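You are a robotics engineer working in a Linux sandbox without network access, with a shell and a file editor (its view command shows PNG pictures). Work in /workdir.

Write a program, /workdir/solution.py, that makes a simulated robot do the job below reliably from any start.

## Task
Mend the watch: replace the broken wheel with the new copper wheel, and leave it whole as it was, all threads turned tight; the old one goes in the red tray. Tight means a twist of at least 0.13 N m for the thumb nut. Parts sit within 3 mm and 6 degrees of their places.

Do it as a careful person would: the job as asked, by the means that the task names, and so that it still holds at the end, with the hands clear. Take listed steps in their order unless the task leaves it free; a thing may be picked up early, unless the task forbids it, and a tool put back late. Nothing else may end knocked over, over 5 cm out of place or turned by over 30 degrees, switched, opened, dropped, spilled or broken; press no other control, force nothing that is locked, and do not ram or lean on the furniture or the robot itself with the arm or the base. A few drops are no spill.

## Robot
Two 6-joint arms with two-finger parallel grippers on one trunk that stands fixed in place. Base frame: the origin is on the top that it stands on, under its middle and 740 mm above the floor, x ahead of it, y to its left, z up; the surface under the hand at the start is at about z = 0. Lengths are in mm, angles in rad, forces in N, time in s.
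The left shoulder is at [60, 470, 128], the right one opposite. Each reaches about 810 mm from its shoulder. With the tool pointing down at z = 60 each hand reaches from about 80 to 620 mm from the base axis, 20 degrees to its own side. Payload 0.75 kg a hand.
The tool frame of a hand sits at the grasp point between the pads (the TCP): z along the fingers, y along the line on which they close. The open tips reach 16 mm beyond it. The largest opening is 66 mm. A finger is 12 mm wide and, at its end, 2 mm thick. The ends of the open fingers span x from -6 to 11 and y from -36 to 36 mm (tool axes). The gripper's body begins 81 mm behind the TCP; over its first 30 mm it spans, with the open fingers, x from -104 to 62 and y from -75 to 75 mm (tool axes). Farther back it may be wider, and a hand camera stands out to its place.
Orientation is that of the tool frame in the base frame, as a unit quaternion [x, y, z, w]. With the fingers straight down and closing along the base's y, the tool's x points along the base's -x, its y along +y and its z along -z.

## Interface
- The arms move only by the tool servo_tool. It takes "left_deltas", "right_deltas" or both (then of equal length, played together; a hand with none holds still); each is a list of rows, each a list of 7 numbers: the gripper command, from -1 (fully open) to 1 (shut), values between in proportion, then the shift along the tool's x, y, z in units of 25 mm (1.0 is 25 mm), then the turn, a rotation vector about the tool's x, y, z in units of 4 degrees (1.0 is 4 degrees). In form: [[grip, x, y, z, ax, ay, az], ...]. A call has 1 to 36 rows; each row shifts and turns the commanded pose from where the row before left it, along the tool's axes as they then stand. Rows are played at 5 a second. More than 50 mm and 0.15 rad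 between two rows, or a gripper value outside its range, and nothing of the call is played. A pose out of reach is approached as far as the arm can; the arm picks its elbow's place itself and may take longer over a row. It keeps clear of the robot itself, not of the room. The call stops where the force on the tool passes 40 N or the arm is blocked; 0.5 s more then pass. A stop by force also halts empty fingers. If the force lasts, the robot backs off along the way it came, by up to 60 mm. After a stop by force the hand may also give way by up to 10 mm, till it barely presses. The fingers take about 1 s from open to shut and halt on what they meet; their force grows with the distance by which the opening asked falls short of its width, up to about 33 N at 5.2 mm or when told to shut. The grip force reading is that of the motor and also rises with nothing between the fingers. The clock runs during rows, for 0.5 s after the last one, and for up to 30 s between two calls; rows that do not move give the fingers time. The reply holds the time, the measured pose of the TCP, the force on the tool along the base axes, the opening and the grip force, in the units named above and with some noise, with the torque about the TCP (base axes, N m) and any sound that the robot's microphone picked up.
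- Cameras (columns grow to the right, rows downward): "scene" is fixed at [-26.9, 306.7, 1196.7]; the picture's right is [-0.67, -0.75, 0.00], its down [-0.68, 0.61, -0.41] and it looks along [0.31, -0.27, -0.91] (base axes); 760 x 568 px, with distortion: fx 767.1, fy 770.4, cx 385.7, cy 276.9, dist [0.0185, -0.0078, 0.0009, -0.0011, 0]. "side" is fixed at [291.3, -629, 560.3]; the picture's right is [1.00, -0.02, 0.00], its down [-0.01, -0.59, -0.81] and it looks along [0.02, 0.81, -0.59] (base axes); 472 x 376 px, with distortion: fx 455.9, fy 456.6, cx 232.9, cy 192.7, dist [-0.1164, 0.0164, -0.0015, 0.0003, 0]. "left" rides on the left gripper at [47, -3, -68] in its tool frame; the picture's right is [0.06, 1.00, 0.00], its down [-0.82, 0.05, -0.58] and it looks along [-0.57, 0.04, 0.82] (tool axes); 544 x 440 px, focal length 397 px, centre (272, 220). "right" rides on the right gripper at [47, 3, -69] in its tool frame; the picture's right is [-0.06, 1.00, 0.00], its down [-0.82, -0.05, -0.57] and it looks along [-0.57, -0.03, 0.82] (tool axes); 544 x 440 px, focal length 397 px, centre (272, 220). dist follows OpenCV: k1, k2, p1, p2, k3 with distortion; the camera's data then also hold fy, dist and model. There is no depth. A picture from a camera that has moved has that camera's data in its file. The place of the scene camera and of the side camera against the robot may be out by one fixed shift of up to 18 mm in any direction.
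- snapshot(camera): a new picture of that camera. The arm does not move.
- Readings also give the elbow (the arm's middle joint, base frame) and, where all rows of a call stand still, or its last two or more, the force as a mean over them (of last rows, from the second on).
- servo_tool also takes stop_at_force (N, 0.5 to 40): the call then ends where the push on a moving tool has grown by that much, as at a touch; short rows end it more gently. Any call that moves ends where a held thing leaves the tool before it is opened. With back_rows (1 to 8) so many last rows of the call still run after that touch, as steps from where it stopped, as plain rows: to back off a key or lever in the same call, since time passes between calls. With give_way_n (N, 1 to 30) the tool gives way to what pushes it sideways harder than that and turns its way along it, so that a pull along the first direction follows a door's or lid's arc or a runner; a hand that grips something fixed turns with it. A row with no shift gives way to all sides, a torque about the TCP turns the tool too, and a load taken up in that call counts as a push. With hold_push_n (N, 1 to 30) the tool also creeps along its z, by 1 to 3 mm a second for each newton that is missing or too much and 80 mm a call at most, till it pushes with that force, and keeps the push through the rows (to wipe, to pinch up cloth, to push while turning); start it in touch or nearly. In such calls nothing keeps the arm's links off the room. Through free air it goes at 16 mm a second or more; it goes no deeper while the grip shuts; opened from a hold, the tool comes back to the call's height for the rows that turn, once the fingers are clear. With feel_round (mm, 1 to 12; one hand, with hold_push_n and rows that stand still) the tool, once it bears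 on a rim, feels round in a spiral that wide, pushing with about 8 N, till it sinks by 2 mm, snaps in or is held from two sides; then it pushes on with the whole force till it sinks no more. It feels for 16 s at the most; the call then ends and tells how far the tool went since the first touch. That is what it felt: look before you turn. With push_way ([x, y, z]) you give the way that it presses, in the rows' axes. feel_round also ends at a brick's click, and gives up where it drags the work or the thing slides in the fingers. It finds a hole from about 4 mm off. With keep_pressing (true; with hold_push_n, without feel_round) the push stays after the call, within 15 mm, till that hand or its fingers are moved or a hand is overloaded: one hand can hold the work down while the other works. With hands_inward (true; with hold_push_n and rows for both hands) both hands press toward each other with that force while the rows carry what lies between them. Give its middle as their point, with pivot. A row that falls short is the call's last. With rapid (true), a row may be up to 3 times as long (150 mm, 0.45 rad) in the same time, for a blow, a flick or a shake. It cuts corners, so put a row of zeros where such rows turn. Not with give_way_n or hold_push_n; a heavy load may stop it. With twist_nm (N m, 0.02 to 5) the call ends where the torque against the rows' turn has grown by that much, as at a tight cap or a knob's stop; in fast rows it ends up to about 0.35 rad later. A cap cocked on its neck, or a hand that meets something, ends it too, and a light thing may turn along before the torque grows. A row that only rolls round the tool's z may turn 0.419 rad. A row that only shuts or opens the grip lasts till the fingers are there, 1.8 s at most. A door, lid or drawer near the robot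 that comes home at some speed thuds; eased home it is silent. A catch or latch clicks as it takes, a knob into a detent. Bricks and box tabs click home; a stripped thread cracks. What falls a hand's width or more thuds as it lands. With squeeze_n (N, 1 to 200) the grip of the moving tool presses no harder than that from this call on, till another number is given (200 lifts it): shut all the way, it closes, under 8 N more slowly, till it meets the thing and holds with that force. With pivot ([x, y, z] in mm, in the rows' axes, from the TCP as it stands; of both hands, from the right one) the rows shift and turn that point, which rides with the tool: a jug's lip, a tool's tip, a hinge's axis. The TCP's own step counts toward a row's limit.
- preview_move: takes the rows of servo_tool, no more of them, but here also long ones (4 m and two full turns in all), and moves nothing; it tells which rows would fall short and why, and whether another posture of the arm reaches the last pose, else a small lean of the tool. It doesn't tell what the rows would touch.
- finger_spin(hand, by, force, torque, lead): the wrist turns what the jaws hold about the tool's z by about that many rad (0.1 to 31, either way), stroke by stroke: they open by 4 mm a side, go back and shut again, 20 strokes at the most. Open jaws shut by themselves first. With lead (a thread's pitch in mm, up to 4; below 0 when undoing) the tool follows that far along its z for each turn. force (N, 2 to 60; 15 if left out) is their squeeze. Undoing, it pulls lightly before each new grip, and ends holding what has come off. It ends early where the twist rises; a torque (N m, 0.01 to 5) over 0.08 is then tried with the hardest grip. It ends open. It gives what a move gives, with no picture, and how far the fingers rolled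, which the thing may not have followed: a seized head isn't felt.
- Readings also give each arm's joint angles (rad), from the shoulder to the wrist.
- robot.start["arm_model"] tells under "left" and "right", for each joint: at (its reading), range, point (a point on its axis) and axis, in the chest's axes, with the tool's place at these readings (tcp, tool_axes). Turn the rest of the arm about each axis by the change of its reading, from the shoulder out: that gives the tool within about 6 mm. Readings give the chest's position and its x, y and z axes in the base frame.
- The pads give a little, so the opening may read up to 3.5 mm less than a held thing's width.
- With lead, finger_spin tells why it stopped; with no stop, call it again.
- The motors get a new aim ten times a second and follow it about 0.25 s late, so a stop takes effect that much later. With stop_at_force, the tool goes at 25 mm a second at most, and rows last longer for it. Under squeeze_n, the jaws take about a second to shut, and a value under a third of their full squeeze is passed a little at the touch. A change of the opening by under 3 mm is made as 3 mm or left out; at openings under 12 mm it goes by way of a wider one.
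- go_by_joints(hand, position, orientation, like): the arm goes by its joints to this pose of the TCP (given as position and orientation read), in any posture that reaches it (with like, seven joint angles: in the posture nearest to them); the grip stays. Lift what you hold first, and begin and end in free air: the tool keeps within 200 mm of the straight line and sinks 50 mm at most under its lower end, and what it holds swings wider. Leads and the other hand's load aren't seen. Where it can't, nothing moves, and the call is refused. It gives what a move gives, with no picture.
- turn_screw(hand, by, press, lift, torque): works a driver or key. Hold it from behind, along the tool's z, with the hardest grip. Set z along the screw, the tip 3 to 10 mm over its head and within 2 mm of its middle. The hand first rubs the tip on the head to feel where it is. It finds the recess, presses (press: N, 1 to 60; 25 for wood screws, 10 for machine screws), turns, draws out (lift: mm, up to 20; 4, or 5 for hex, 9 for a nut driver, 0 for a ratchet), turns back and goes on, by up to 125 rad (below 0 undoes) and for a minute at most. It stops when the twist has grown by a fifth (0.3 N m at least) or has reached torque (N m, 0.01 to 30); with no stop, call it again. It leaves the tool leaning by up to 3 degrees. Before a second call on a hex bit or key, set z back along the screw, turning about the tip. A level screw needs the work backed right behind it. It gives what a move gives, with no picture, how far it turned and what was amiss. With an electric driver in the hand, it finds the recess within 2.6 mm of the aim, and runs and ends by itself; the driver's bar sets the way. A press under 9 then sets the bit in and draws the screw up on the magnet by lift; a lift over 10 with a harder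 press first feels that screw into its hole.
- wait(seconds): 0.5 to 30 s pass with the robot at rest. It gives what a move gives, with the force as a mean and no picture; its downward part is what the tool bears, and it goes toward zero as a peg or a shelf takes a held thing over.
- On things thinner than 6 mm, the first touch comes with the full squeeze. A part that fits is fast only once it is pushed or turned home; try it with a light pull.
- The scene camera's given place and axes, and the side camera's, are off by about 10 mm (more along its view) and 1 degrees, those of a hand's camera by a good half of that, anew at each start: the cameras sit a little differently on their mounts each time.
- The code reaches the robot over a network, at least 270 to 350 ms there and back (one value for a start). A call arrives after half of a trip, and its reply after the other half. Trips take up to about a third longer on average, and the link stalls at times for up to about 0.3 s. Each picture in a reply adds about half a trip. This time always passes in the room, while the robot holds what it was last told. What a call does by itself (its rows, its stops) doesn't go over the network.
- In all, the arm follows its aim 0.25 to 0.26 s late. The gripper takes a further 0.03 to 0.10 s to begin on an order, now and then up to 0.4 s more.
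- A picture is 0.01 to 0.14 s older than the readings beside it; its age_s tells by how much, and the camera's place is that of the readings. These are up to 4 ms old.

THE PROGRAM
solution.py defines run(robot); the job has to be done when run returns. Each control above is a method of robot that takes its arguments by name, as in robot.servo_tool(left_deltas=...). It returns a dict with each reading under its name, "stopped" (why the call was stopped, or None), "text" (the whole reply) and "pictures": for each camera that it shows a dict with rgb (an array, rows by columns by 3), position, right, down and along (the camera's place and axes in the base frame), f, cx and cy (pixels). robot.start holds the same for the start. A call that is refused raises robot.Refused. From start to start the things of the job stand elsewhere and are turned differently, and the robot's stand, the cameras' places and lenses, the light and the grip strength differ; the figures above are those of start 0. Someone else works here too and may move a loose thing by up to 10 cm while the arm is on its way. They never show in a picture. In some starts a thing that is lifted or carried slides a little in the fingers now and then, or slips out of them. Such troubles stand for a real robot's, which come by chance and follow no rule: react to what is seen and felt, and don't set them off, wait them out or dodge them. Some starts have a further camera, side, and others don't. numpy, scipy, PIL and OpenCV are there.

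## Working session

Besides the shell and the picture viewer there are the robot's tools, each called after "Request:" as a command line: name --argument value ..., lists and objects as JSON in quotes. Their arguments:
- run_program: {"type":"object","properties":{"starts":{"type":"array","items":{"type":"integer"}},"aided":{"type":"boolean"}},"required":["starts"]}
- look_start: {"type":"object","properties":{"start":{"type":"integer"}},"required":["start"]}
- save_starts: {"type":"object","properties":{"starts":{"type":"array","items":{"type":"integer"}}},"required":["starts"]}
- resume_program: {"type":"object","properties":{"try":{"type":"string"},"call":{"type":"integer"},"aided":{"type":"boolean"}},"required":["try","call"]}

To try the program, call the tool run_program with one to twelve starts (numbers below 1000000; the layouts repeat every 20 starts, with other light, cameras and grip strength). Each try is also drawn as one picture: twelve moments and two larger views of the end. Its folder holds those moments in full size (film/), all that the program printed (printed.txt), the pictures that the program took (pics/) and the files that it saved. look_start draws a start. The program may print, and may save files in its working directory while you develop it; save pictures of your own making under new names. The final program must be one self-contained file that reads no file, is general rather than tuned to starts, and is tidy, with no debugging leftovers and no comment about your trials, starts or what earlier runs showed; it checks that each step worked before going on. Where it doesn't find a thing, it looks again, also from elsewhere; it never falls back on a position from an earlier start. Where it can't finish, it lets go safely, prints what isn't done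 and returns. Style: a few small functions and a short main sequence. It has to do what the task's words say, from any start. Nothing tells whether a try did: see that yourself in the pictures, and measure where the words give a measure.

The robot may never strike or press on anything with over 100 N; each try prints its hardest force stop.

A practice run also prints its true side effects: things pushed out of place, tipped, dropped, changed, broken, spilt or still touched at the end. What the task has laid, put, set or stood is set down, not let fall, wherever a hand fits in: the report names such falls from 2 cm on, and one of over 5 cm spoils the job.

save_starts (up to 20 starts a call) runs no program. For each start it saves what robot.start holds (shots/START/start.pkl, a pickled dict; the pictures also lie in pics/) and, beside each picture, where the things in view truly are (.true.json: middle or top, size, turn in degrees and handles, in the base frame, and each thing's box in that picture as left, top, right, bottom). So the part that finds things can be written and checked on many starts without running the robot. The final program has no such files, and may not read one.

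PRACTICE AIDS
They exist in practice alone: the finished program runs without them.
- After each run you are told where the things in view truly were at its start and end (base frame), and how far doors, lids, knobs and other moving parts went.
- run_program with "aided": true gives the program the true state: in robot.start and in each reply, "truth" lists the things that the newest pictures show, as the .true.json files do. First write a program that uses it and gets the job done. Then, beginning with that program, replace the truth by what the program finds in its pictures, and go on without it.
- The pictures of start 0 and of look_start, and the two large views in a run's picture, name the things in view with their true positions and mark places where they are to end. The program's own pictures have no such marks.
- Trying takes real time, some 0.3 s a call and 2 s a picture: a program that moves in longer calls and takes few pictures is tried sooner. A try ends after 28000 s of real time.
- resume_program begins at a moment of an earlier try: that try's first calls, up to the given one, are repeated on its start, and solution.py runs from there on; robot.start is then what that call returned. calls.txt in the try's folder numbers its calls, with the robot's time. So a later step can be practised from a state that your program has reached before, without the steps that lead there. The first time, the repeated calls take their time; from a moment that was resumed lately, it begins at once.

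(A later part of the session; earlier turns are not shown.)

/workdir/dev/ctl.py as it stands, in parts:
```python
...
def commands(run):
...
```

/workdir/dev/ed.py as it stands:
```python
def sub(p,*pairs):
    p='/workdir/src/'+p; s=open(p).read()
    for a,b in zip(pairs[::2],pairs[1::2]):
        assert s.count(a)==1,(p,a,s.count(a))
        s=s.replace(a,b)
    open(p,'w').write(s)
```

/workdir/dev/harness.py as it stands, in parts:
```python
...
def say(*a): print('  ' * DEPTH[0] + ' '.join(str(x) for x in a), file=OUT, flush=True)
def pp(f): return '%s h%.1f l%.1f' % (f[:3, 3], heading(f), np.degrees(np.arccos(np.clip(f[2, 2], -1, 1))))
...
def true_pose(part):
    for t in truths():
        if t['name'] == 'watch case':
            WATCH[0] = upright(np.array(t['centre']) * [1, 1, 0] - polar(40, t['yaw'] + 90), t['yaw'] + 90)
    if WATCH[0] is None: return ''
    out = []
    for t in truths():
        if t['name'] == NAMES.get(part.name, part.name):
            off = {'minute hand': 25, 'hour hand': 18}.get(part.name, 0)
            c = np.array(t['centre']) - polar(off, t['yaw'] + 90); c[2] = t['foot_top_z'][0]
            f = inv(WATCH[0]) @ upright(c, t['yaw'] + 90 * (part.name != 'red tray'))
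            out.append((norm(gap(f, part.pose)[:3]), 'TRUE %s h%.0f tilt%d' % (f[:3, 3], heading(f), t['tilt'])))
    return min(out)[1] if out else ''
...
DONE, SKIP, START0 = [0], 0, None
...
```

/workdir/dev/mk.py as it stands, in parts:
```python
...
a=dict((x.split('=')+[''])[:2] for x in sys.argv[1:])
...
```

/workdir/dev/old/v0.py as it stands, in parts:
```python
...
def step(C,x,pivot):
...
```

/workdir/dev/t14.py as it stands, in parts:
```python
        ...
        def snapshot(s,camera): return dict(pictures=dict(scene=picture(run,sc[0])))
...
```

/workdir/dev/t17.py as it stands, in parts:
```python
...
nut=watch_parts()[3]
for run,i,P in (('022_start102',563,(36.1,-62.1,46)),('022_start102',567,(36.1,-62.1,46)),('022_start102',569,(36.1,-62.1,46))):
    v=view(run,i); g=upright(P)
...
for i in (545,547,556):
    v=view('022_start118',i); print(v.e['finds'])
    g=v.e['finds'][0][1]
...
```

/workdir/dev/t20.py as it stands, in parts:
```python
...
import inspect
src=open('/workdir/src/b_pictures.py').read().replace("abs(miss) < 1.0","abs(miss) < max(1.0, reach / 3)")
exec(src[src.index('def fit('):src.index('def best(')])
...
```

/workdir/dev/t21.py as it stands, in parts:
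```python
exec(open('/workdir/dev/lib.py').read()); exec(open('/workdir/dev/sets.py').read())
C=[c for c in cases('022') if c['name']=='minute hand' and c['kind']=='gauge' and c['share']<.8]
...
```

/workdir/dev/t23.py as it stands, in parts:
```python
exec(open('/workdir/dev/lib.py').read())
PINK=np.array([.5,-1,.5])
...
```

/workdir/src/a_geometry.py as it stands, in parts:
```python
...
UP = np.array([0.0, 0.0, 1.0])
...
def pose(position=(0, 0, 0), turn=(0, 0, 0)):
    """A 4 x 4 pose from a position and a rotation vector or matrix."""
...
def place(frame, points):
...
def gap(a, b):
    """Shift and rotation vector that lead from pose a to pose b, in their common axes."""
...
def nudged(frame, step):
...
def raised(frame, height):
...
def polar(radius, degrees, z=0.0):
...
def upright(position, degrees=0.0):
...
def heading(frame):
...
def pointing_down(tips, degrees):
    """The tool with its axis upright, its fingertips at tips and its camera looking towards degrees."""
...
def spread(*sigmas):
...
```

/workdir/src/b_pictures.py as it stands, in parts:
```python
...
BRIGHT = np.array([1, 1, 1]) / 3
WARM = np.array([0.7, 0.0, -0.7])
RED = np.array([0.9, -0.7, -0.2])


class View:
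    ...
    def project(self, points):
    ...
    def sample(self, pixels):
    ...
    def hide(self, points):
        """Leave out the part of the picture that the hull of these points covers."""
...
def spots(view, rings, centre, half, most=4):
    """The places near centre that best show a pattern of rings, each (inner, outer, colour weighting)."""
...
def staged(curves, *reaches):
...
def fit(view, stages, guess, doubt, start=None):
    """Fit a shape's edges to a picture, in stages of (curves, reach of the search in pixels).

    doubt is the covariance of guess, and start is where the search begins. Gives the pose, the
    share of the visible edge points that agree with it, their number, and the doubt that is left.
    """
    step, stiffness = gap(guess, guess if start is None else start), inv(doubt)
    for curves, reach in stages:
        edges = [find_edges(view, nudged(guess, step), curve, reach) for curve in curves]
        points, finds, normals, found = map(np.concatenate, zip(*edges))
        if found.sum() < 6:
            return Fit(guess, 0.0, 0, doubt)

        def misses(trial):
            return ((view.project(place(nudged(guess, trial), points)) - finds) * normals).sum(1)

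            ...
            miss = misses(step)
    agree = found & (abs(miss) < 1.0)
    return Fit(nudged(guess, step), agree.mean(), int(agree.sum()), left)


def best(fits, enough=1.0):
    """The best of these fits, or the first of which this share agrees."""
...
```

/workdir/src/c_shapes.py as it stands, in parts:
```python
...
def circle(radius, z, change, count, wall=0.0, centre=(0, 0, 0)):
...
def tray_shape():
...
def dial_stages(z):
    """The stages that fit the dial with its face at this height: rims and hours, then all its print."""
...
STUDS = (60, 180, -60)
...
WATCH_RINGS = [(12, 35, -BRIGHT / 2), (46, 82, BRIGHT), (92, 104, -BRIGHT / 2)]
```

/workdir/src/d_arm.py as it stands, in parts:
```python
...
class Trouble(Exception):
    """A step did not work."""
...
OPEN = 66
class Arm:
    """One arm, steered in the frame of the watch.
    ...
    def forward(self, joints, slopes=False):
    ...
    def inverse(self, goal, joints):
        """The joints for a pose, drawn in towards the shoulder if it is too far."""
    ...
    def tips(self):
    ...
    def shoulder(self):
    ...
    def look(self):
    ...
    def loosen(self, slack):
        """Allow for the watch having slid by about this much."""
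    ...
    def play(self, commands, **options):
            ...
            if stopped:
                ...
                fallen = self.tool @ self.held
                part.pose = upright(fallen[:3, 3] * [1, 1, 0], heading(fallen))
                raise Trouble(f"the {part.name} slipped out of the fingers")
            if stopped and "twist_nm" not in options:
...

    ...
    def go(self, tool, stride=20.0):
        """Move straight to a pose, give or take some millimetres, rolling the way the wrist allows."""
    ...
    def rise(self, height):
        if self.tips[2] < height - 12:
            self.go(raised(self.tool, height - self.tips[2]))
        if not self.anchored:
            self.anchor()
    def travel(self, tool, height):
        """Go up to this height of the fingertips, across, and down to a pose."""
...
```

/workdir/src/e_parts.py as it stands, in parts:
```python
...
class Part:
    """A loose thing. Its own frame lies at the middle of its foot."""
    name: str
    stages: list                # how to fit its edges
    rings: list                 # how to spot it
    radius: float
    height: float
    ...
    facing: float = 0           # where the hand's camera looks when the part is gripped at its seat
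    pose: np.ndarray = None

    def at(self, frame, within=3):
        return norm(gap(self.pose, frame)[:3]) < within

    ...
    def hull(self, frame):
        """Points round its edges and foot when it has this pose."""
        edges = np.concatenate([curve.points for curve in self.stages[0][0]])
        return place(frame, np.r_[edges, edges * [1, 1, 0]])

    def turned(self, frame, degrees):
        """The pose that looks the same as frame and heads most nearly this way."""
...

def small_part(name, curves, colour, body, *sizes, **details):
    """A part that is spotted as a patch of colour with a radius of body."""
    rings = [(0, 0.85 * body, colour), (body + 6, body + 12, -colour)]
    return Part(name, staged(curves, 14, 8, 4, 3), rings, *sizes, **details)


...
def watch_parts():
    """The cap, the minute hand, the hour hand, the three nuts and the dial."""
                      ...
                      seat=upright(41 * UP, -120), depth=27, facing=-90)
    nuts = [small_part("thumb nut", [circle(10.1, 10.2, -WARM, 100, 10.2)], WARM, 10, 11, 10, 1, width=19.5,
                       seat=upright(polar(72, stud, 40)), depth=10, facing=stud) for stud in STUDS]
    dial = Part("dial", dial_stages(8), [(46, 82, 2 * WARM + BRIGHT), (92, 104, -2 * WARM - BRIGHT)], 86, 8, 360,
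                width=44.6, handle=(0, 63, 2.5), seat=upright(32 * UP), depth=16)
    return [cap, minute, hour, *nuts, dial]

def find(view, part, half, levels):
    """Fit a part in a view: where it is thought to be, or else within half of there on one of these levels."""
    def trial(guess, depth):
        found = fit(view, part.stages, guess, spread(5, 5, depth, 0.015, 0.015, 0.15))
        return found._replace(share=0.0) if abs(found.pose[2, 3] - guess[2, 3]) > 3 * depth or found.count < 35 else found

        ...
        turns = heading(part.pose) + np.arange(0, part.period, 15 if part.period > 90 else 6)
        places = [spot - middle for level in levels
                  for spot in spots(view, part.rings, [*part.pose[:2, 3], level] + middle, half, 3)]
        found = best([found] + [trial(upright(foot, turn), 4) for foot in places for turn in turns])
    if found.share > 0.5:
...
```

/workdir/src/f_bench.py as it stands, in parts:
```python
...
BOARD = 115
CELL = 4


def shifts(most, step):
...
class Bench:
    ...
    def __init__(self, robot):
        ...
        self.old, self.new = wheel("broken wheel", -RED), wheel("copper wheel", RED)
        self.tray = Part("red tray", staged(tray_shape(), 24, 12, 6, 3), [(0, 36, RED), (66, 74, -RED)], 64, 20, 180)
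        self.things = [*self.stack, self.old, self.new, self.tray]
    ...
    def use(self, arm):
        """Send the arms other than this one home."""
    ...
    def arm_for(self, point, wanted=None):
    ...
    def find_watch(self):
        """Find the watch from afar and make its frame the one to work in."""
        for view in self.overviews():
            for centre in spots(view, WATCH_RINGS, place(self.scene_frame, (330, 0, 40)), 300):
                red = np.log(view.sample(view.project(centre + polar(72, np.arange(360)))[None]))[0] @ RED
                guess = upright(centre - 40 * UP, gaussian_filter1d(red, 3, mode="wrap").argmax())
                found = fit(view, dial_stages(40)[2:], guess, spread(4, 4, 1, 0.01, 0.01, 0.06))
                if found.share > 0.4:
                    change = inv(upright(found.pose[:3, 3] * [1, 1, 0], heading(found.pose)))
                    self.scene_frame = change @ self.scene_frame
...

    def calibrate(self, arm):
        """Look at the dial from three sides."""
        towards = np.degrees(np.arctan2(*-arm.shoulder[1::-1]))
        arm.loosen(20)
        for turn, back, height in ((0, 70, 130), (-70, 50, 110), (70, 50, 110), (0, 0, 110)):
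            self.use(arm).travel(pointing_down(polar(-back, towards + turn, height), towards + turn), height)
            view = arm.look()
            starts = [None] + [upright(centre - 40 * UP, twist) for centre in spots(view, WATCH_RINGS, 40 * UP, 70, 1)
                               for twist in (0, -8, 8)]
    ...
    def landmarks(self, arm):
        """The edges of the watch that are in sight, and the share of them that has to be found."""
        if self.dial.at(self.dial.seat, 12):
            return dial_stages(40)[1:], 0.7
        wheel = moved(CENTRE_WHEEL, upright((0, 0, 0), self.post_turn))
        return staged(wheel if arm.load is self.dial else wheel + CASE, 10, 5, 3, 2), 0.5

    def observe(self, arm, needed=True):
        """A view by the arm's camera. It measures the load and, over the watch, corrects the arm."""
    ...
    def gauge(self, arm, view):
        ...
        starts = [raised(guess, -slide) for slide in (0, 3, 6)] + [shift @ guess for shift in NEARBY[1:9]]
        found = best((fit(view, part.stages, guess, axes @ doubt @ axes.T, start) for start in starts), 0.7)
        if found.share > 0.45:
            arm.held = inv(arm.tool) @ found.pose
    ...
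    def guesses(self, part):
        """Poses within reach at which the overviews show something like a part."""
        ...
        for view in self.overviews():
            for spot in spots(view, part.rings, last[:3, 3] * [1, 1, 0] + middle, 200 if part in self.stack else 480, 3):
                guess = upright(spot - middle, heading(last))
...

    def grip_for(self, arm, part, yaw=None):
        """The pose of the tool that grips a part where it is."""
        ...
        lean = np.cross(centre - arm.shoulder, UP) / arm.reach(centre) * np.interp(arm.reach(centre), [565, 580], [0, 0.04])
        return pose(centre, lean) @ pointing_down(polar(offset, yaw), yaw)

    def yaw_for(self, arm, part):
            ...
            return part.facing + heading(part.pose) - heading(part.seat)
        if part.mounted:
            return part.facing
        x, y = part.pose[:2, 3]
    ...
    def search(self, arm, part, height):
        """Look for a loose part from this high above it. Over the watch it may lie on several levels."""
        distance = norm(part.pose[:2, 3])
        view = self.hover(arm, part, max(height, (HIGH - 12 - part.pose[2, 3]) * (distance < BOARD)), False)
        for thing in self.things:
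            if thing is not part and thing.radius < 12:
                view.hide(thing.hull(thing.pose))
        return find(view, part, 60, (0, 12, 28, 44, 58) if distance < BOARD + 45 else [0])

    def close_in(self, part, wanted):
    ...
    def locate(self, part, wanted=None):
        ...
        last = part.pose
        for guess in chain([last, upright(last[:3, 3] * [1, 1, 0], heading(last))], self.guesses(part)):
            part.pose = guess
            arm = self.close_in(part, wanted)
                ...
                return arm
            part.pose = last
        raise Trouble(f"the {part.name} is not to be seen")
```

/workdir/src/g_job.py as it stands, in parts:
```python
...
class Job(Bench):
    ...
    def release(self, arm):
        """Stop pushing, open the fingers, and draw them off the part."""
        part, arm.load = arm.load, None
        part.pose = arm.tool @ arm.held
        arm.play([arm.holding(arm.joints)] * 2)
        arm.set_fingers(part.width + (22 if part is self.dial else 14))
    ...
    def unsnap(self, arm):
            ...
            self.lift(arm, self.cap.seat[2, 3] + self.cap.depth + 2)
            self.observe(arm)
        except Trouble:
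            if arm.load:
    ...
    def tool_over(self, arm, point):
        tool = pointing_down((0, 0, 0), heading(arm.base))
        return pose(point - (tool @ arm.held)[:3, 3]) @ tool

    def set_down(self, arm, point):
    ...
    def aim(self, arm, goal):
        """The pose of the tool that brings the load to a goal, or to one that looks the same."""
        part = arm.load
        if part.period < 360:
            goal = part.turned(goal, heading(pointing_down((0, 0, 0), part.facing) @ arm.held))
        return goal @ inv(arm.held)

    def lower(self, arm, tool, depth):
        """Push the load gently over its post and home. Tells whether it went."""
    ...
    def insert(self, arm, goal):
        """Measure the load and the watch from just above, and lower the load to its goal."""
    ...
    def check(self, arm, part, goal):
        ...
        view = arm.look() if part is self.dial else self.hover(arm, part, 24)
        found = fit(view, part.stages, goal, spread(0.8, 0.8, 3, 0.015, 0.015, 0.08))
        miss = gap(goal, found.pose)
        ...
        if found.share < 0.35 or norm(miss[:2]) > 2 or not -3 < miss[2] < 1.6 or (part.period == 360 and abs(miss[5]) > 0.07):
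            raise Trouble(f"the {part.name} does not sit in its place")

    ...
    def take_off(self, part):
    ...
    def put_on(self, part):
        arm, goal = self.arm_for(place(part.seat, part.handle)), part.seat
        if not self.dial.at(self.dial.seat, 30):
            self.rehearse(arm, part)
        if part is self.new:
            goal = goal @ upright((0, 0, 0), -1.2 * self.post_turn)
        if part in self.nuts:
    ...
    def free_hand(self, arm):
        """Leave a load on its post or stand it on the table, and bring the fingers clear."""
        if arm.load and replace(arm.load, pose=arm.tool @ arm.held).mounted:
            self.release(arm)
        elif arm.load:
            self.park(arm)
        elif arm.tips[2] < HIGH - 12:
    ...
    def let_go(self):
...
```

```bash
cd /workdir; cp -r src dev/old/src_022; cd dev; cat > /tmp/e1.py <<'EOF'
import sys; sys.path.insert(0,'/workdir/dev')
from ed import sub
sub('b_pictures.py',
'''RED = np.array([0.9, -0.7, -0.2])
''','''RED = np.array([0.9, -0.7, -0.2])
CRIMSON = np.array([0.5, -1.0, 0.5])
''',
'''    agree = found & (abs(miss) < 1.0)
''','''    agree = found & (abs(miss) < max(1.0, reach / 3))
''')
sub('d_arm.py',
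'''                part.pose = upright(fallen[:3, 3] * [1, 1, 0], heading(fallen))
''','''                part.pose, part.fallen = upright(fallen[:3, 3] * [1, 1, 0], heading(fallen)), True
''',
'''        if self.tips[2] < height - 12:
            self.go(raised(self.tool, height - self.tips[2]))
''','''        """Go straight up to this height of the fingertips, and set the tool upright on the way."""
        if self.tips[2] < height - 12:
            self.go(pointing_down([*self.tips[:2], height], heading(self.tool) + 180))
''')
sub('e_parts.py',
'''    stages: list                # how to fit its edges
''','''    looks: list                 # for each way that it can look, the stages that fit its edges
''',
'''    pose: np.ndarray = None

''','''    pose: np.ndarray = None
    fallen: bool = False        # whether it slipped out of the fingers and may lie aslant

''',
'''for curve in self.stages[0][0]])''','''for curve in self.looks[0][0][0]])''',
'''    def turned(self, frame, degrees):''','''    def fit(self, view, guess, doubt, start=None):
        return best((fit(view, stages, guess, doubt, start) for stages in self.looks), 0.8)

    def turned(self, frame, degrees):''',
'''def small_part(name, curves, colour, body, *sizes, **details):
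    """A part that is spotted as a patch of colour with a radius of body."""
    rings = [(0, 0.85 * body, colour), (body + 6, body + 12, -colour)]
    return Part(name, staged(curves, 14, 8, 4, 3), rings, *sizes, **details)
''','''def patch(colour, radius):
    """The rings that spot a round patch of colour."""
    return [(0, 0.85 * radius, colour), (radius + 6, radius + 12, -colour)]


def small_part(name, curves, colour, body, *sizes, **details):
    return Part(name, [staged(curves, 14, 8, 4, 3)], patch(colour, body), *sizes, **details)


def thumb_nut(stud):
    """Its edge is knurled, and its wall may mirror the ground so that only the top stands out."""
    looks = [staged([circle(10.1, 10.2, -WARM, 100, wall)], 14, 8, 5, 4.5) for wall in (10.2, 0)]
    return Part("thumb nut", looks, patch(WARM, 10), 11, 10, 1, width=19.5,
                seat=upright(polar(72, stud, 40)), depth=10, facing=stud)
''',
'''    nuts = [small_part("thumb nut", [circle(10.1, 10.2, -WARM, 100, 10.2)], WARM, 10, 11, 10, 1, width=19.5,
                       seat=upright(polar(72, stud, 40)), depth=10, facing=stud) for stud in STUDS]
    dial = Part("dial", dial_stages(8), [''','''    dial = Part("dial", [dial_stages(8)], [''',
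'''[cap, minute, hour, *nuts, dial]''','''[cap, minute, hour, *map(thumb_nut, STUDS), dial]''',
'''    def trial(guess, depth):
        found = fit(view, part.stages, guess, spread(5, 5, depth, 0.015, 0.015, 0.15))
''','''    tilt = 0.2 if part.fallen and part.period > 1 else 0.015

    def trial(guess, depth):
        found = part.fit(view, guess, spread(5, 5, depth, tilt, tilt, 0.15))
''')
sub('f_bench.py',
'''Part("red tray", staged(tray_shape(), 24, 12, 6, 3), ''','''Part("red tray", [staged(tray_shape(), 24, 12, 6, 3)], ''',
'''                red = np.log(view.sample(view.project(centre + polar(72, np.arange(360)))[None]))[0] @ RED
                guess = upright(centre - 40 * UP, gaussian_filter1d(red, 3, mode="wrap").argmax())
                found = fit(view, dial_stages(40)[2:], guess, spread(4, 4, 1, 0.01, 0.01, 0.06))
                if found.share > 0.4:
''','''                ring = view.sample(view.project(centre + polar([[67], [70], [73]], np.arange(360))))
                mark = gaussian_filter1d(np.log(ring).mean(0) @ CRIMSON, 2, mode="wrap")
                guess = upright(centre - 40 * UP, mark.argmax())
                found = fit(view, dial_stages(40)[2:], guess, spread(4, 4, 1, 0.01, 0.01, 0.06))
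                if found.share > 0.28 and mark.max() > np.median(mark) + 0.08:
''',
'''"""Find the watch from afar and make its frame the one to work in."""''','''"""Find the watch and the red mark at XII from afar, and make its frame the one to work in."""''',
'''    def calibrate(self, arm):
        """Look at the dial from three sides."""
        towards = np.degrees(np.arctan2(*-arm.shoulder[1::-1]))
        arm.loosen(20)
        for turn, back, height in ((0, 70, 130), (-70, 50, 110), (70, 50, 110), (0, 0, 110)):
            self.use(arm).travel(pointing_down(polar(-back, towards + turn, height), towards + turn), height)
            view = arm.look()
''','''    def watch_views(self, arm):
        """Views of the whole watch from three sides and from above."""
        towards = np.degrees(np.arctan2(*-arm.shoulder[1::-1]))
        arm.width = OPEN
        for turn, back, height in ((0, 70, 130), (-70, 50, 110), (70, 50, 110), (0, 0, 110)):
            self.use(arm).travel(pointing_down(polar(-back, towards + turn, height), towards + turn), height)
            yield arm.look()

    def calibrate(self, arm):
        arm.loosen(20)
        for view in self.watch_views(arm):
''',
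'''10, 5, 3, 2), 0.5
''','''10, 5, 3, 2), 0.42
''',
'''        found = best((fit(view, part.stages, guess, axes @ doubt @ axes.T, start) for start in starts), 0.7)
''','''        starts += [guess @ upright((0, 0, 0), turn) for turn in (-8, 8, -16, 16, -24, 24) if part.period == 360]
        found = best((part.fit(view, guess, axes @ doubt @ axes.T, start) for start in starts), 0.75)
''')
sub('g_job.py',
'''        found = fit(view, part.stages, goal, spread''','''        found = part.fit(view, goal, spread''',
'''            self.observe(arm)
            nut.pose''','''            self.observe(arm, needed=False)
            nut.pose''')
EOF
python3 /tmp/e1.py; cd ..; cat > dev/t24.py <<'EOF'
exec(open('/workdir/dev/lib.py').read())
import time
dial=watch_parts()[-1]
ims=[]
v=view('022_start107',240)
for lev in (0,12,28,44,58):
    print(lev,spots(v,dial.rings,np.array([0,0,lev+4.]),115,3).tolist())
for tilts in ([(0,0)],[(0,0),(.3,0),(-.3,0),(0,.3),(0,-.3)]):
  for depth in (4,10):
    t=time.time(); R=[]
    for lev in (12,28,44,58):
        for s in spots(v,dial.rings,np.array([0,0,lev+4.]),115,1):
            for tl in tilts:
                g=upright(s-4*UP,0); f=dial.fit(v,g,spread(5,5,depth,.2,.2,.15),g@pose(turn=(*tl,0)))
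                R.append((round(f.share,2),f.count,lev,tl,f.pose[:3,3].round(1).tolist(),f.pose[:2,2].round(2).tolist()))
    print(depth,time.time()-t,*sorted(R)[-5:],sep='\n  ')
EOF
python3 dev/t24.py
```

```text
0 [[38.39999999999941, -60.40000000000035, 4.0], [-29.200000000000415, -55.20000000000036, 4.0], [-55.20000000000036, 25.399999999999466, 4.0]]
12 [[27.99999999999946, -63.00000000000034, 16.0], [-60.40000000000035, 111.19999999999925, 16.0], [-34.400000000000404, -52.600000000000364, 16.0]]
28 [[-63.00000000000034, 113.79999999999927, 32.0], [22.79999999999947, -60.40000000000035, 32.0], [12.399999999999494, 17.599999999999483, 32.0]]
44 [[30.599999999999454, -52.600000000000364, 48.0], [7.1999999999995055, 20.199999999999477, 48.0], [-65.60000000000034, -42.20000000000039, 48.0]]
58 [[14.999999999999488, -55.20000000000036, 62.0], [4.599999999999511, 12.399999999999494, 62.0]]
4
  0.09655141830444336
  (np.float64(0.09), 44, 28, (0, 0), [-63.6, 111.4, 20.8], [-0.26, 0.18])
  (np.float64(0.12), 55, 58, (0, 0), [21.8, -52.3, 54.9], [-0.0, 0.05])
  (np.float64(0.14), 69, 44, (0, 0), [31.8, -48.6, 47.4], [-0.02, -0.01])
  (np.float64(0.18), 86, 12, (0, 0), [23.3, -58.1, 17.2], [0.11, 0.04])
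10
  0.10596466064453125
  (np.float64(0.09), 45, 28, (0, 0), [-62.9, 111.7, 18.5], [-0.24, 0.19])
  (np.float64(0.12), 56, 58, (0, 0), [23.3, -52.3, 53.1], [-0.01, 0.04])
  (np.float64(0.13), 64, 44, (0, 0), [26.7, -48.5, 53.0], [0.01, 0.01])
  (np.float64(0.18), 84, 12, (0, 0), [20.4, -57.1, 21.0], [0.13, 0.02])
4
  0.31737518310546875
  (np.float64(0.18), 86, 12, (0, 0), [23.3, -58.1, 17.2], [0.11, 0.04])
  (np.float64(0.19), 85, 12, (0.3, 0), [23.9, -66.0, 14.9], [0.09, -0.32])
  (np.float64(0.19), 89, 12, (0, 0.3), [23.2, -61.1, 15.1], [0.34, 0.0])
  (np.float64(0.21), 97, 58, (0, 0.3), [11.8, -49.8, 57.2], [0.36, -0.02])
  (np.float64(0.21), 103, 44, (0, 0.3), [21.0, -50.5, 47.3], [0.35, -0.04])
10
  0.3143961429595947
  (np.float64(0.17), 82, 12, (-0.3, 0), [26.1, -62.6, 12.9], [0.07, 0.3])
  (np.float64(0.18), 84, 12, (0, 0), [20.4, -57.1, 21.0], [0.13, 0.02])
  (np.float64(0.19), 87, 12, (0, 0.3), [18.3, -57.2, 22.7], [0.36, -0.0])
  (np.float64(0.2), 94, 58, (0, 0.3), [17.2, -50.0, 51.7], [0.35, -0.03])
  (np.float64(0.21), 99, 44, (0, 0.3), [21.5, -49.7, 46.9], [0.35, -0.05])
```

```bash
cd /workdir; sed -i 's/spots(v,dial.rings/spots(v,WATCH_RINGS/g' dev/t24.py; python3 dev/t24.py
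```

```text
0 [[27.99999999999946, 17.599999999999483, 4.0], [-68.20000000000033, -76.00000000000031, 4.0], [-81.2000000000003, 59.19999999999936, 4.0]]
12 [[20.199999999999477, 17.599999999999483, 16.0], [-76.00000000000031, -68.20000000000033, 16.0], [-86.40000000000029, 56.5999999999994, 16.0]]
28 [[9.7999999999995, 17.599999999999483, 32.0], [-83.8000000000003, -63.00000000000034, 32.0], [-96.80000000000027, 51.39999999999941, 32.0]]
44 [[-0.6000000000004775, 20.199999999999477, 48.0], [-96.80000000000027, -47.400000000000375, 48.0], [-89.00000000000028, 82.59999999999934, 48.0]]
58 [[-11.000000000000455, 22.79999999999947, 62.0], [-107.20000000000024, -42.20000000000039, 62.0], [-102.00000000000026, 69.59999999999934, 62.0]]
4
  0.11213421821594238
  (np.float64(0.2), 113, 58, (0, 0), [-1.4, 16.5, 42.7], [0.05, -0.2])
  (np.float64(0.86), 490, 28, (0, 0), [-3.8, 17.8, 44.4], [0.15, -0.27])
  (np.float64(0.86), 490, 44, (0, 0), [-3.9, 17.8, 44.5], [0.15, -0.27])
  (np.float64(0.86), 491, 12, (0, 0), [-3.8, 17.8, 44.3], [0.15, -0.27])
10
  0.11010241508483887
  (np.float64(0.25), 141, 58, (0, 0), [0.6, 16.5, 38.6], [0.04, -0.21])
  (np.float64(0.86), 490, 12, (0, 0), [-3.9, 17.8, 44.4], [0.15, -0.27])
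  (np.float64(0.86), 490, 28, (0, 0), [-3.9, 17.8, 44.4], [0.15, -0.27])
  (np.float64(0.86), 490, 44, (0, 0), [-3.9, 17.8, 44.5], [0.15, -0.27])
4
  0.33971071243286133
  (np.float64(0.86), 491, 12, (0, -0.3), [-3.8, 17.8, 44.3], [0.15, -0.27])
  (np.float64(0.86), 491, 12, (0, 0), [-3.8, 17.8, 44.3], [0.15, -0.27])
  (np.float64(0.86), 491, 12, (0.3, 0), [-3.8, 17.8, 44.3], [0.15, -0.27])
  (np.float64(0.86), 491, 58, (0, 0.3), [-3.9, 17.8, 44.5], [0.15, -0.27])
  (np.float64(0.86), 491, 58, (0.3, 0), [-3.9, 17.8, 44.5], [0.15, -0.27])
10
  0.3378324508666992
  (np.float64(0.86), 490, 44, (0, 0), [-3.9, 17.8, 44.5], [0.15, -0.27])
  (np.float64(0.86), 490, 44, (0, 0.3), [-3.9, 17.8, 44.5], [0.15, -0.27])
  (np.float64(0.86), 490, 44, (0.3, 0), [-3.9, 17.8, 44.5], [0.15, -0.27])
  (np.float64(0.86), 490, 58, (0, 0.3), [-3.9, 17.8, 44.5], [0.15, -0.27])
  (np.float64(0.86), 490, 58, (0.3, 0), [-3.9, 17.8, 44.5], [0.15, -0.27])
```

```bash
cd /workdir; cat > /tmp/e2.py <<'EOF'
import sys; sys.path.insert(0,'/workdir/dev')
from ed import sub
sub('d_arm.py','part.pose, part.fallen = upright','part.pose, part.astray = upright')
sub('e_parts.py',
'''    rings: list                 # how to spot it
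''','''    patterns: list              # how to spot it, on the table first
''',
'''    fallen: bool = False        # whether it slipped out of the fingers and may lie aslant
''','''    astray: bool = False        # whether it was lost hold of, and may lie anywhere and aslant
''',
'''    """The rings that spot a round patch of colour."""
    return [(0, 0.85 * radius, colour), (radius + 6, radius + 12, -colour)]
''','''    """The patterns that spot a round patch of colour."""
    return [[(0, 0.85 * radius, colour), (radius + 6, radius + 12, -colour)]]
''',
'''    dial = Part("dial", [dial_stages(8)], [(46, 82, 2 * WARM + BRIGHT), (92, 104, -2 * WARM - BRIGHT)], 86, 8, 360,
                width=44.6,''','''    cream = 2 * WARM + BRIGHT
    dial = Part("dial", [dial_stages(8)], [[(46, 82, cream), (92, 104, -cream)], WATCH_RINGS], 86, 8, 360,
                width=44.6,''',
'0.2 if part.fallen and','0.2 if part.astray and',
'''        places = [spot - middle for level in levels
                  for spot in spots(view, part.rings, [*part.pose[:2, 3], level] + middle, half, 3)]
''','''        places = [spot - middle for level in levels for rings in part.patterns
                  for spot in spots(view, rings, [*part.pose[:2, 3], level] + middle, half)]
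''')
sub('f_bench.py',
'''[(0, 36, RED), (66, 74, -RED)], 64''','''[[(0, 36, RED), (66, 74, -RED)]], 64''',
'''CELL = 4
''','''CELL = 4
LEVELS = (0, 12, 28, 44, 58)   # the heights at which a part may lie on the watch
''',
'''        if self.dial.at(self.dial.seat, 12):
''','''        if self.dial.mounted and not self.dial.astray:
''',
'''spots(view, part.rings, last[:3, 3] * [1, 1, 0] + middle, 200 if part in self.stack else 480, 3):''',
'''spots(view, part.patterns[0], last[:3, 3] * [1, 1, 0] + middle, 200 if part in self.stack else 480, 3):''',
'''    def grip_for(self, arm, part, yaw=None):''','''    def glimpses(self, part):
        """Poses at which a part that went astray seems to lie on the watch."""
        for view in self.watch_views(self.arm_for(np.zeros(3))) if part.astray else ():
            trial = replace(part, pose=upright((0, 0, 0), heading(part.pose)))
            if find(self.without_others(view, part), trial, BOARD, LEVELS):
                yield trial.pose

    def without_others(self, view, part):
        """The view with the other small parts left out, which could be taken for this one."""
        for thing in self.things:
            if thing is not part and thing.radius < 12:
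                view.hide(thing.hull(thing.pose))
        return view

    def grip_for(self, arm, part, yaw=None):''',
'''        return pose(centre, lean) @''','''        return pose(centre, lean + part.astray * np.cross(UP, part.pose[:3, 2])) @''',
'''        """Look for a loose part from this high above it. Over the watch it may lie on several levels."""
''','''        """Look for a loose part from this high above it."""
''',
'''        for thing in self.things:
            if thing is not part and thing.radius < 12:
                view.hide(thing.hull(thing.pose))
        return find(view, part, 60, (0, 12, 28, 44, 58) if distance < BOARD + 45 else [0])
''','''        return find(self.without_others(view, part), part, 60, LEVELS if distance < BOARD + 45 else [0])
''',
'''            if part.mounted:
                return arm if''','''            if part.mounted and not part.astray:
                return arm if''',
'''        for guess in chain([last, upright(last[:3, 3] * [1, 1, 0], heading(last))], self.guesses(part)):
''','''        for guess in chain([last], self.glimpses(part), self.guesses(part)):
''',
'''            part.pose = last
        raise Trouble(f"the {part.name} is not to be seen")''','''            part.pose, part.astray = last, part.seat is not None
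        raise Trouble(f"the {part.name} is not to be seen")''')
sub('g_job.py',
'''        part.pose = arm.tool @ arm.held
        arm.play''','''        stands = arm.tool @ arm.held
        part.pose, part.astray = upright(stands[:3, 3], heading(stands)), False
        arm.play''',
'''        tool = pointing_down((0, 0, 0), heading(arm.base))
        return pose(point - (tool @ arm.held)[:3, 3]) @ tool
''','''        return upright(point, heading(pointing_down((0, 0, 0), heading(arm.base)) @ arm.held)) @ inv(arm.held)
''',
'''            raise Trouble(f"the {part.name} does not sit in its place")''','''            part.astray = True
            raise Trouble(f"the {part.name} does not sit in its place")''',
'''        arm, goal = self.arm_for(place(part.seat, part.handle)), part.seat
        if not self.dial.at(self.dial.seat, 30):
''','''        arm, goal = self.arm_for(place(part.seat, part.handle)), part.seat
        if part.astray:
            self.take_off(part)
        if not self.dial.mounted:
''',
'''        if arm.load and replace(arm.load, pose=arm.tool @ arm.held).mounted:
            self.release(arm)
        elif arm.load:
''','''        part = arm.load
        if part and replace(part, pose=arm.tool @ arm.held).mounted:
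            self.release(arm)
            part.astray = True
        elif part:
''')
EOF
python3 /tmp/e2.py; grep -n 'astray' src/*.py
```

```text
src/d_arm.py:169:                part.pose, part.astray = upright(fallen[:3, 3] * [1, 1, 0], heading(fallen)), True
src/e_parts.py:21:    astray: bool = False        # whether it was lost hold of, and may lie anywhere and aslant
src/e_parts.py:84:    tilt = 0.2 if part.astray and part.period > 1 else 0.015
src/f_bench.py:95:        if self.dial.mounted and not self.dial.astray:
src/f_bench.py:179:        """Poses at which a part that went astray seems to lie on the watch."""
src/f_bench.py:180:        for view in self.watch_views(self.arm_for(np.zeros(3))) if part.astray else ():
src/f_bench.py:200:        return pose(centre, lean + part.astray * np.cross(UP, part.pose[:3, 2])) @ pointing_down(polar(offset, yaw), yaw)
src/f_bench.py:238:            if part.mounted and not part.astray:
src/f_bench.py:252:            part.pose, part.astray = last, part.seat is not None
src/g_job.py:33:        part.pose, part.astray = upright(stands[:3, 3], heading(stands)), False
src/g_job.py:215:            part.astray = True
src/g_job.py:257:        if part.astray:
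src/g_job.py:294:            part.astray = True
```

```bash
cd /workdir; cat > /tmp/e3.py <<'EOF'
import sys; sys.path.insert(0,'/workdir/dev')
from ed import sub
sub('f_bench.py',
'''        for guess in chain([last], self.glimpses(part), self.guesses(part)):
''','''        on_watch = self.glimpses(part) if part.astray and norm(last[:2, 3]) < BOARD + 60 else ()
        for guess in chain([last, upright(last[:3, 3] * [1, 1, 0], heading(last))], on_watch, self.guesses(part)):
''',
'''            part.pose, part.astray = last, part.seat is not None
''','''            part.pose = last
''',
'''        """Poses at which a part that went astray seems to lie on the watch."""
        for view in self.watch_views(self.arm_for(np.zeros(3))) if part.astray else ():
''','''        """Poses at which a part seems to lie on the watch."""
        for view in self.watch_views(self.arm_for(np.zeros(3))):
''')
EOF
python3 /tmp/e3.py; cat > dev/x_drop.py <<'EOF'

# ---- practice: let each part fall once on its way off the watch
_play = Arm.play
DROPPED, RNG = {}, [None]
def play(a, commands, **o):
    part = a.load
    names = [sys._getframe(k).f_code.co_name for k in range(1, 7)]
    if part is not None and DROPPED.get(part) != 'done' and 'carry' in names and DONE[0] in DROP_STEPS:
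        if RNG[0] is None: RNG[0] = np.random.default_rng(int(abs(a.robot.start['left_position'][0] * 977 + a.robot.start['right_position'][1] * 131 + a.robot.start['pictures']['scene']['position'][0] * 1000)))
        rng = RNG[0]
        if part not in DROPPED: DROPPED[part] = -1 if rng.random() < 0.25 else rng.uniform(5, 125 - norm(part.seat[:2, 3]))
        at = lambda c: (a.base @ a.forward(a.inverse(c, a.joints) + a.offsets) @ a.held)[:2, 3]
        far = [norm(at(c) - part.seat[:2, 3]) for c in commands]
        head = None
        if DROPPED[part] < 0:
            head = [pose(np.r_[rng.normal(size=2) * 1.5, rng.uniform(0, 8)]) @ a.command] * 2
        elif far[-1] > DROPPED[part]:
            k = next(i for i, d in enumerate(far) if d > DROPPED[part]); before = ([a.command] + commands)[k]; d0 = ([norm(at(a.command) - part.seat[:2, 3])] + far)[k]
            head = commands[:k] + [nudged(before, gap(before, commands[k]) * np.clip((DROPPED[part] - d0) / max(far[k] - d0, 1e-6), 0, 1))]
        if head:
            DROPPED[part] = 'done'; _play(a, head)
            a.load, a.width = None, min(66, part.width + 6); _play(a, [a.command] * 2)
            _play(a, [raised(a.command, 12)])
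            a.robot.snapshot(camera='scene'); probe = replace(part, pose=a.tool @ a.held)
            say('DROP', part.name, 'from', pp(raised(probe.pose, -12)), true_pose(probe))
            a.width = 0; _play(a, [a.command]); a.load = part
            return _play(a, [a.command])
    return _play(a, commands, **o)
Arm.play = play
DROP_STEPS = range(1, 9)
def _attempt(job, step, *parts):
    for _ in range(3):
        try:
            step(*parts); say('STEP OK'); return True
        except (Trouble, job.robot.Refused) as trouble:
            print(f"Trouble: {trouble}"); job.let_go()
            if 'not to be seen' in str(trouble): break
    say('STEP FAILED'); print('FAILED', step.__name__, *(p.name for p in parts))
    return DONE[0] > 0
EOF
sed -i "s/c\[2\] = t\['foot_top_z'\]\[0\]/c[2] = t['centre'][2] - t['size'][2] \/ 2/" dev/harness.py
python3 dev/mk.py stop=8 extra=x_drop.py; cat > dev/t25.py <<'EOF'
exec(open('/workdir/dev/lib.py').read()); exec(open('/workdir/dev/sets.py').read())
P={p.name:p for p in watch_parts()}
for run,i,name,g,lev in (('022_start118',545,'thumb nut',(-207,-86,0),[0]),('022_start118',547,'thumb nut',(-207,-84,0),[0]),('022_start102',569,'thumb nut',(36.9,-63,0),LEVELS),('022_start102',567,'thumb nut',(36.9,-63,43),[43]),('022_start107',240,'dial',(0,0,0),LEVELS)):
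    p=replace(P[name],pose=upright(g),astray=name=='dial'); print(find(view(run,i),p,115 if name=='dial' else 60,lev),p.pose[:3,3],p.pose[:3,2])
EOF
python3 dev/t25.py
```

```text
1442 lines
True [-208.66  -87.74    0.08] [-0.  0.  1.]
True [-208.73  -87.58   -0.06] [-0.  0.  1.]
True [ 36.02 -61.32  46.  ] [-0.  0.  1.]
True [ 36.01 -61.32  46.03] [-0. -0.  1.]
True [-3.88 17.82 44.46] [ 0.15 -0.27  0.95]
```

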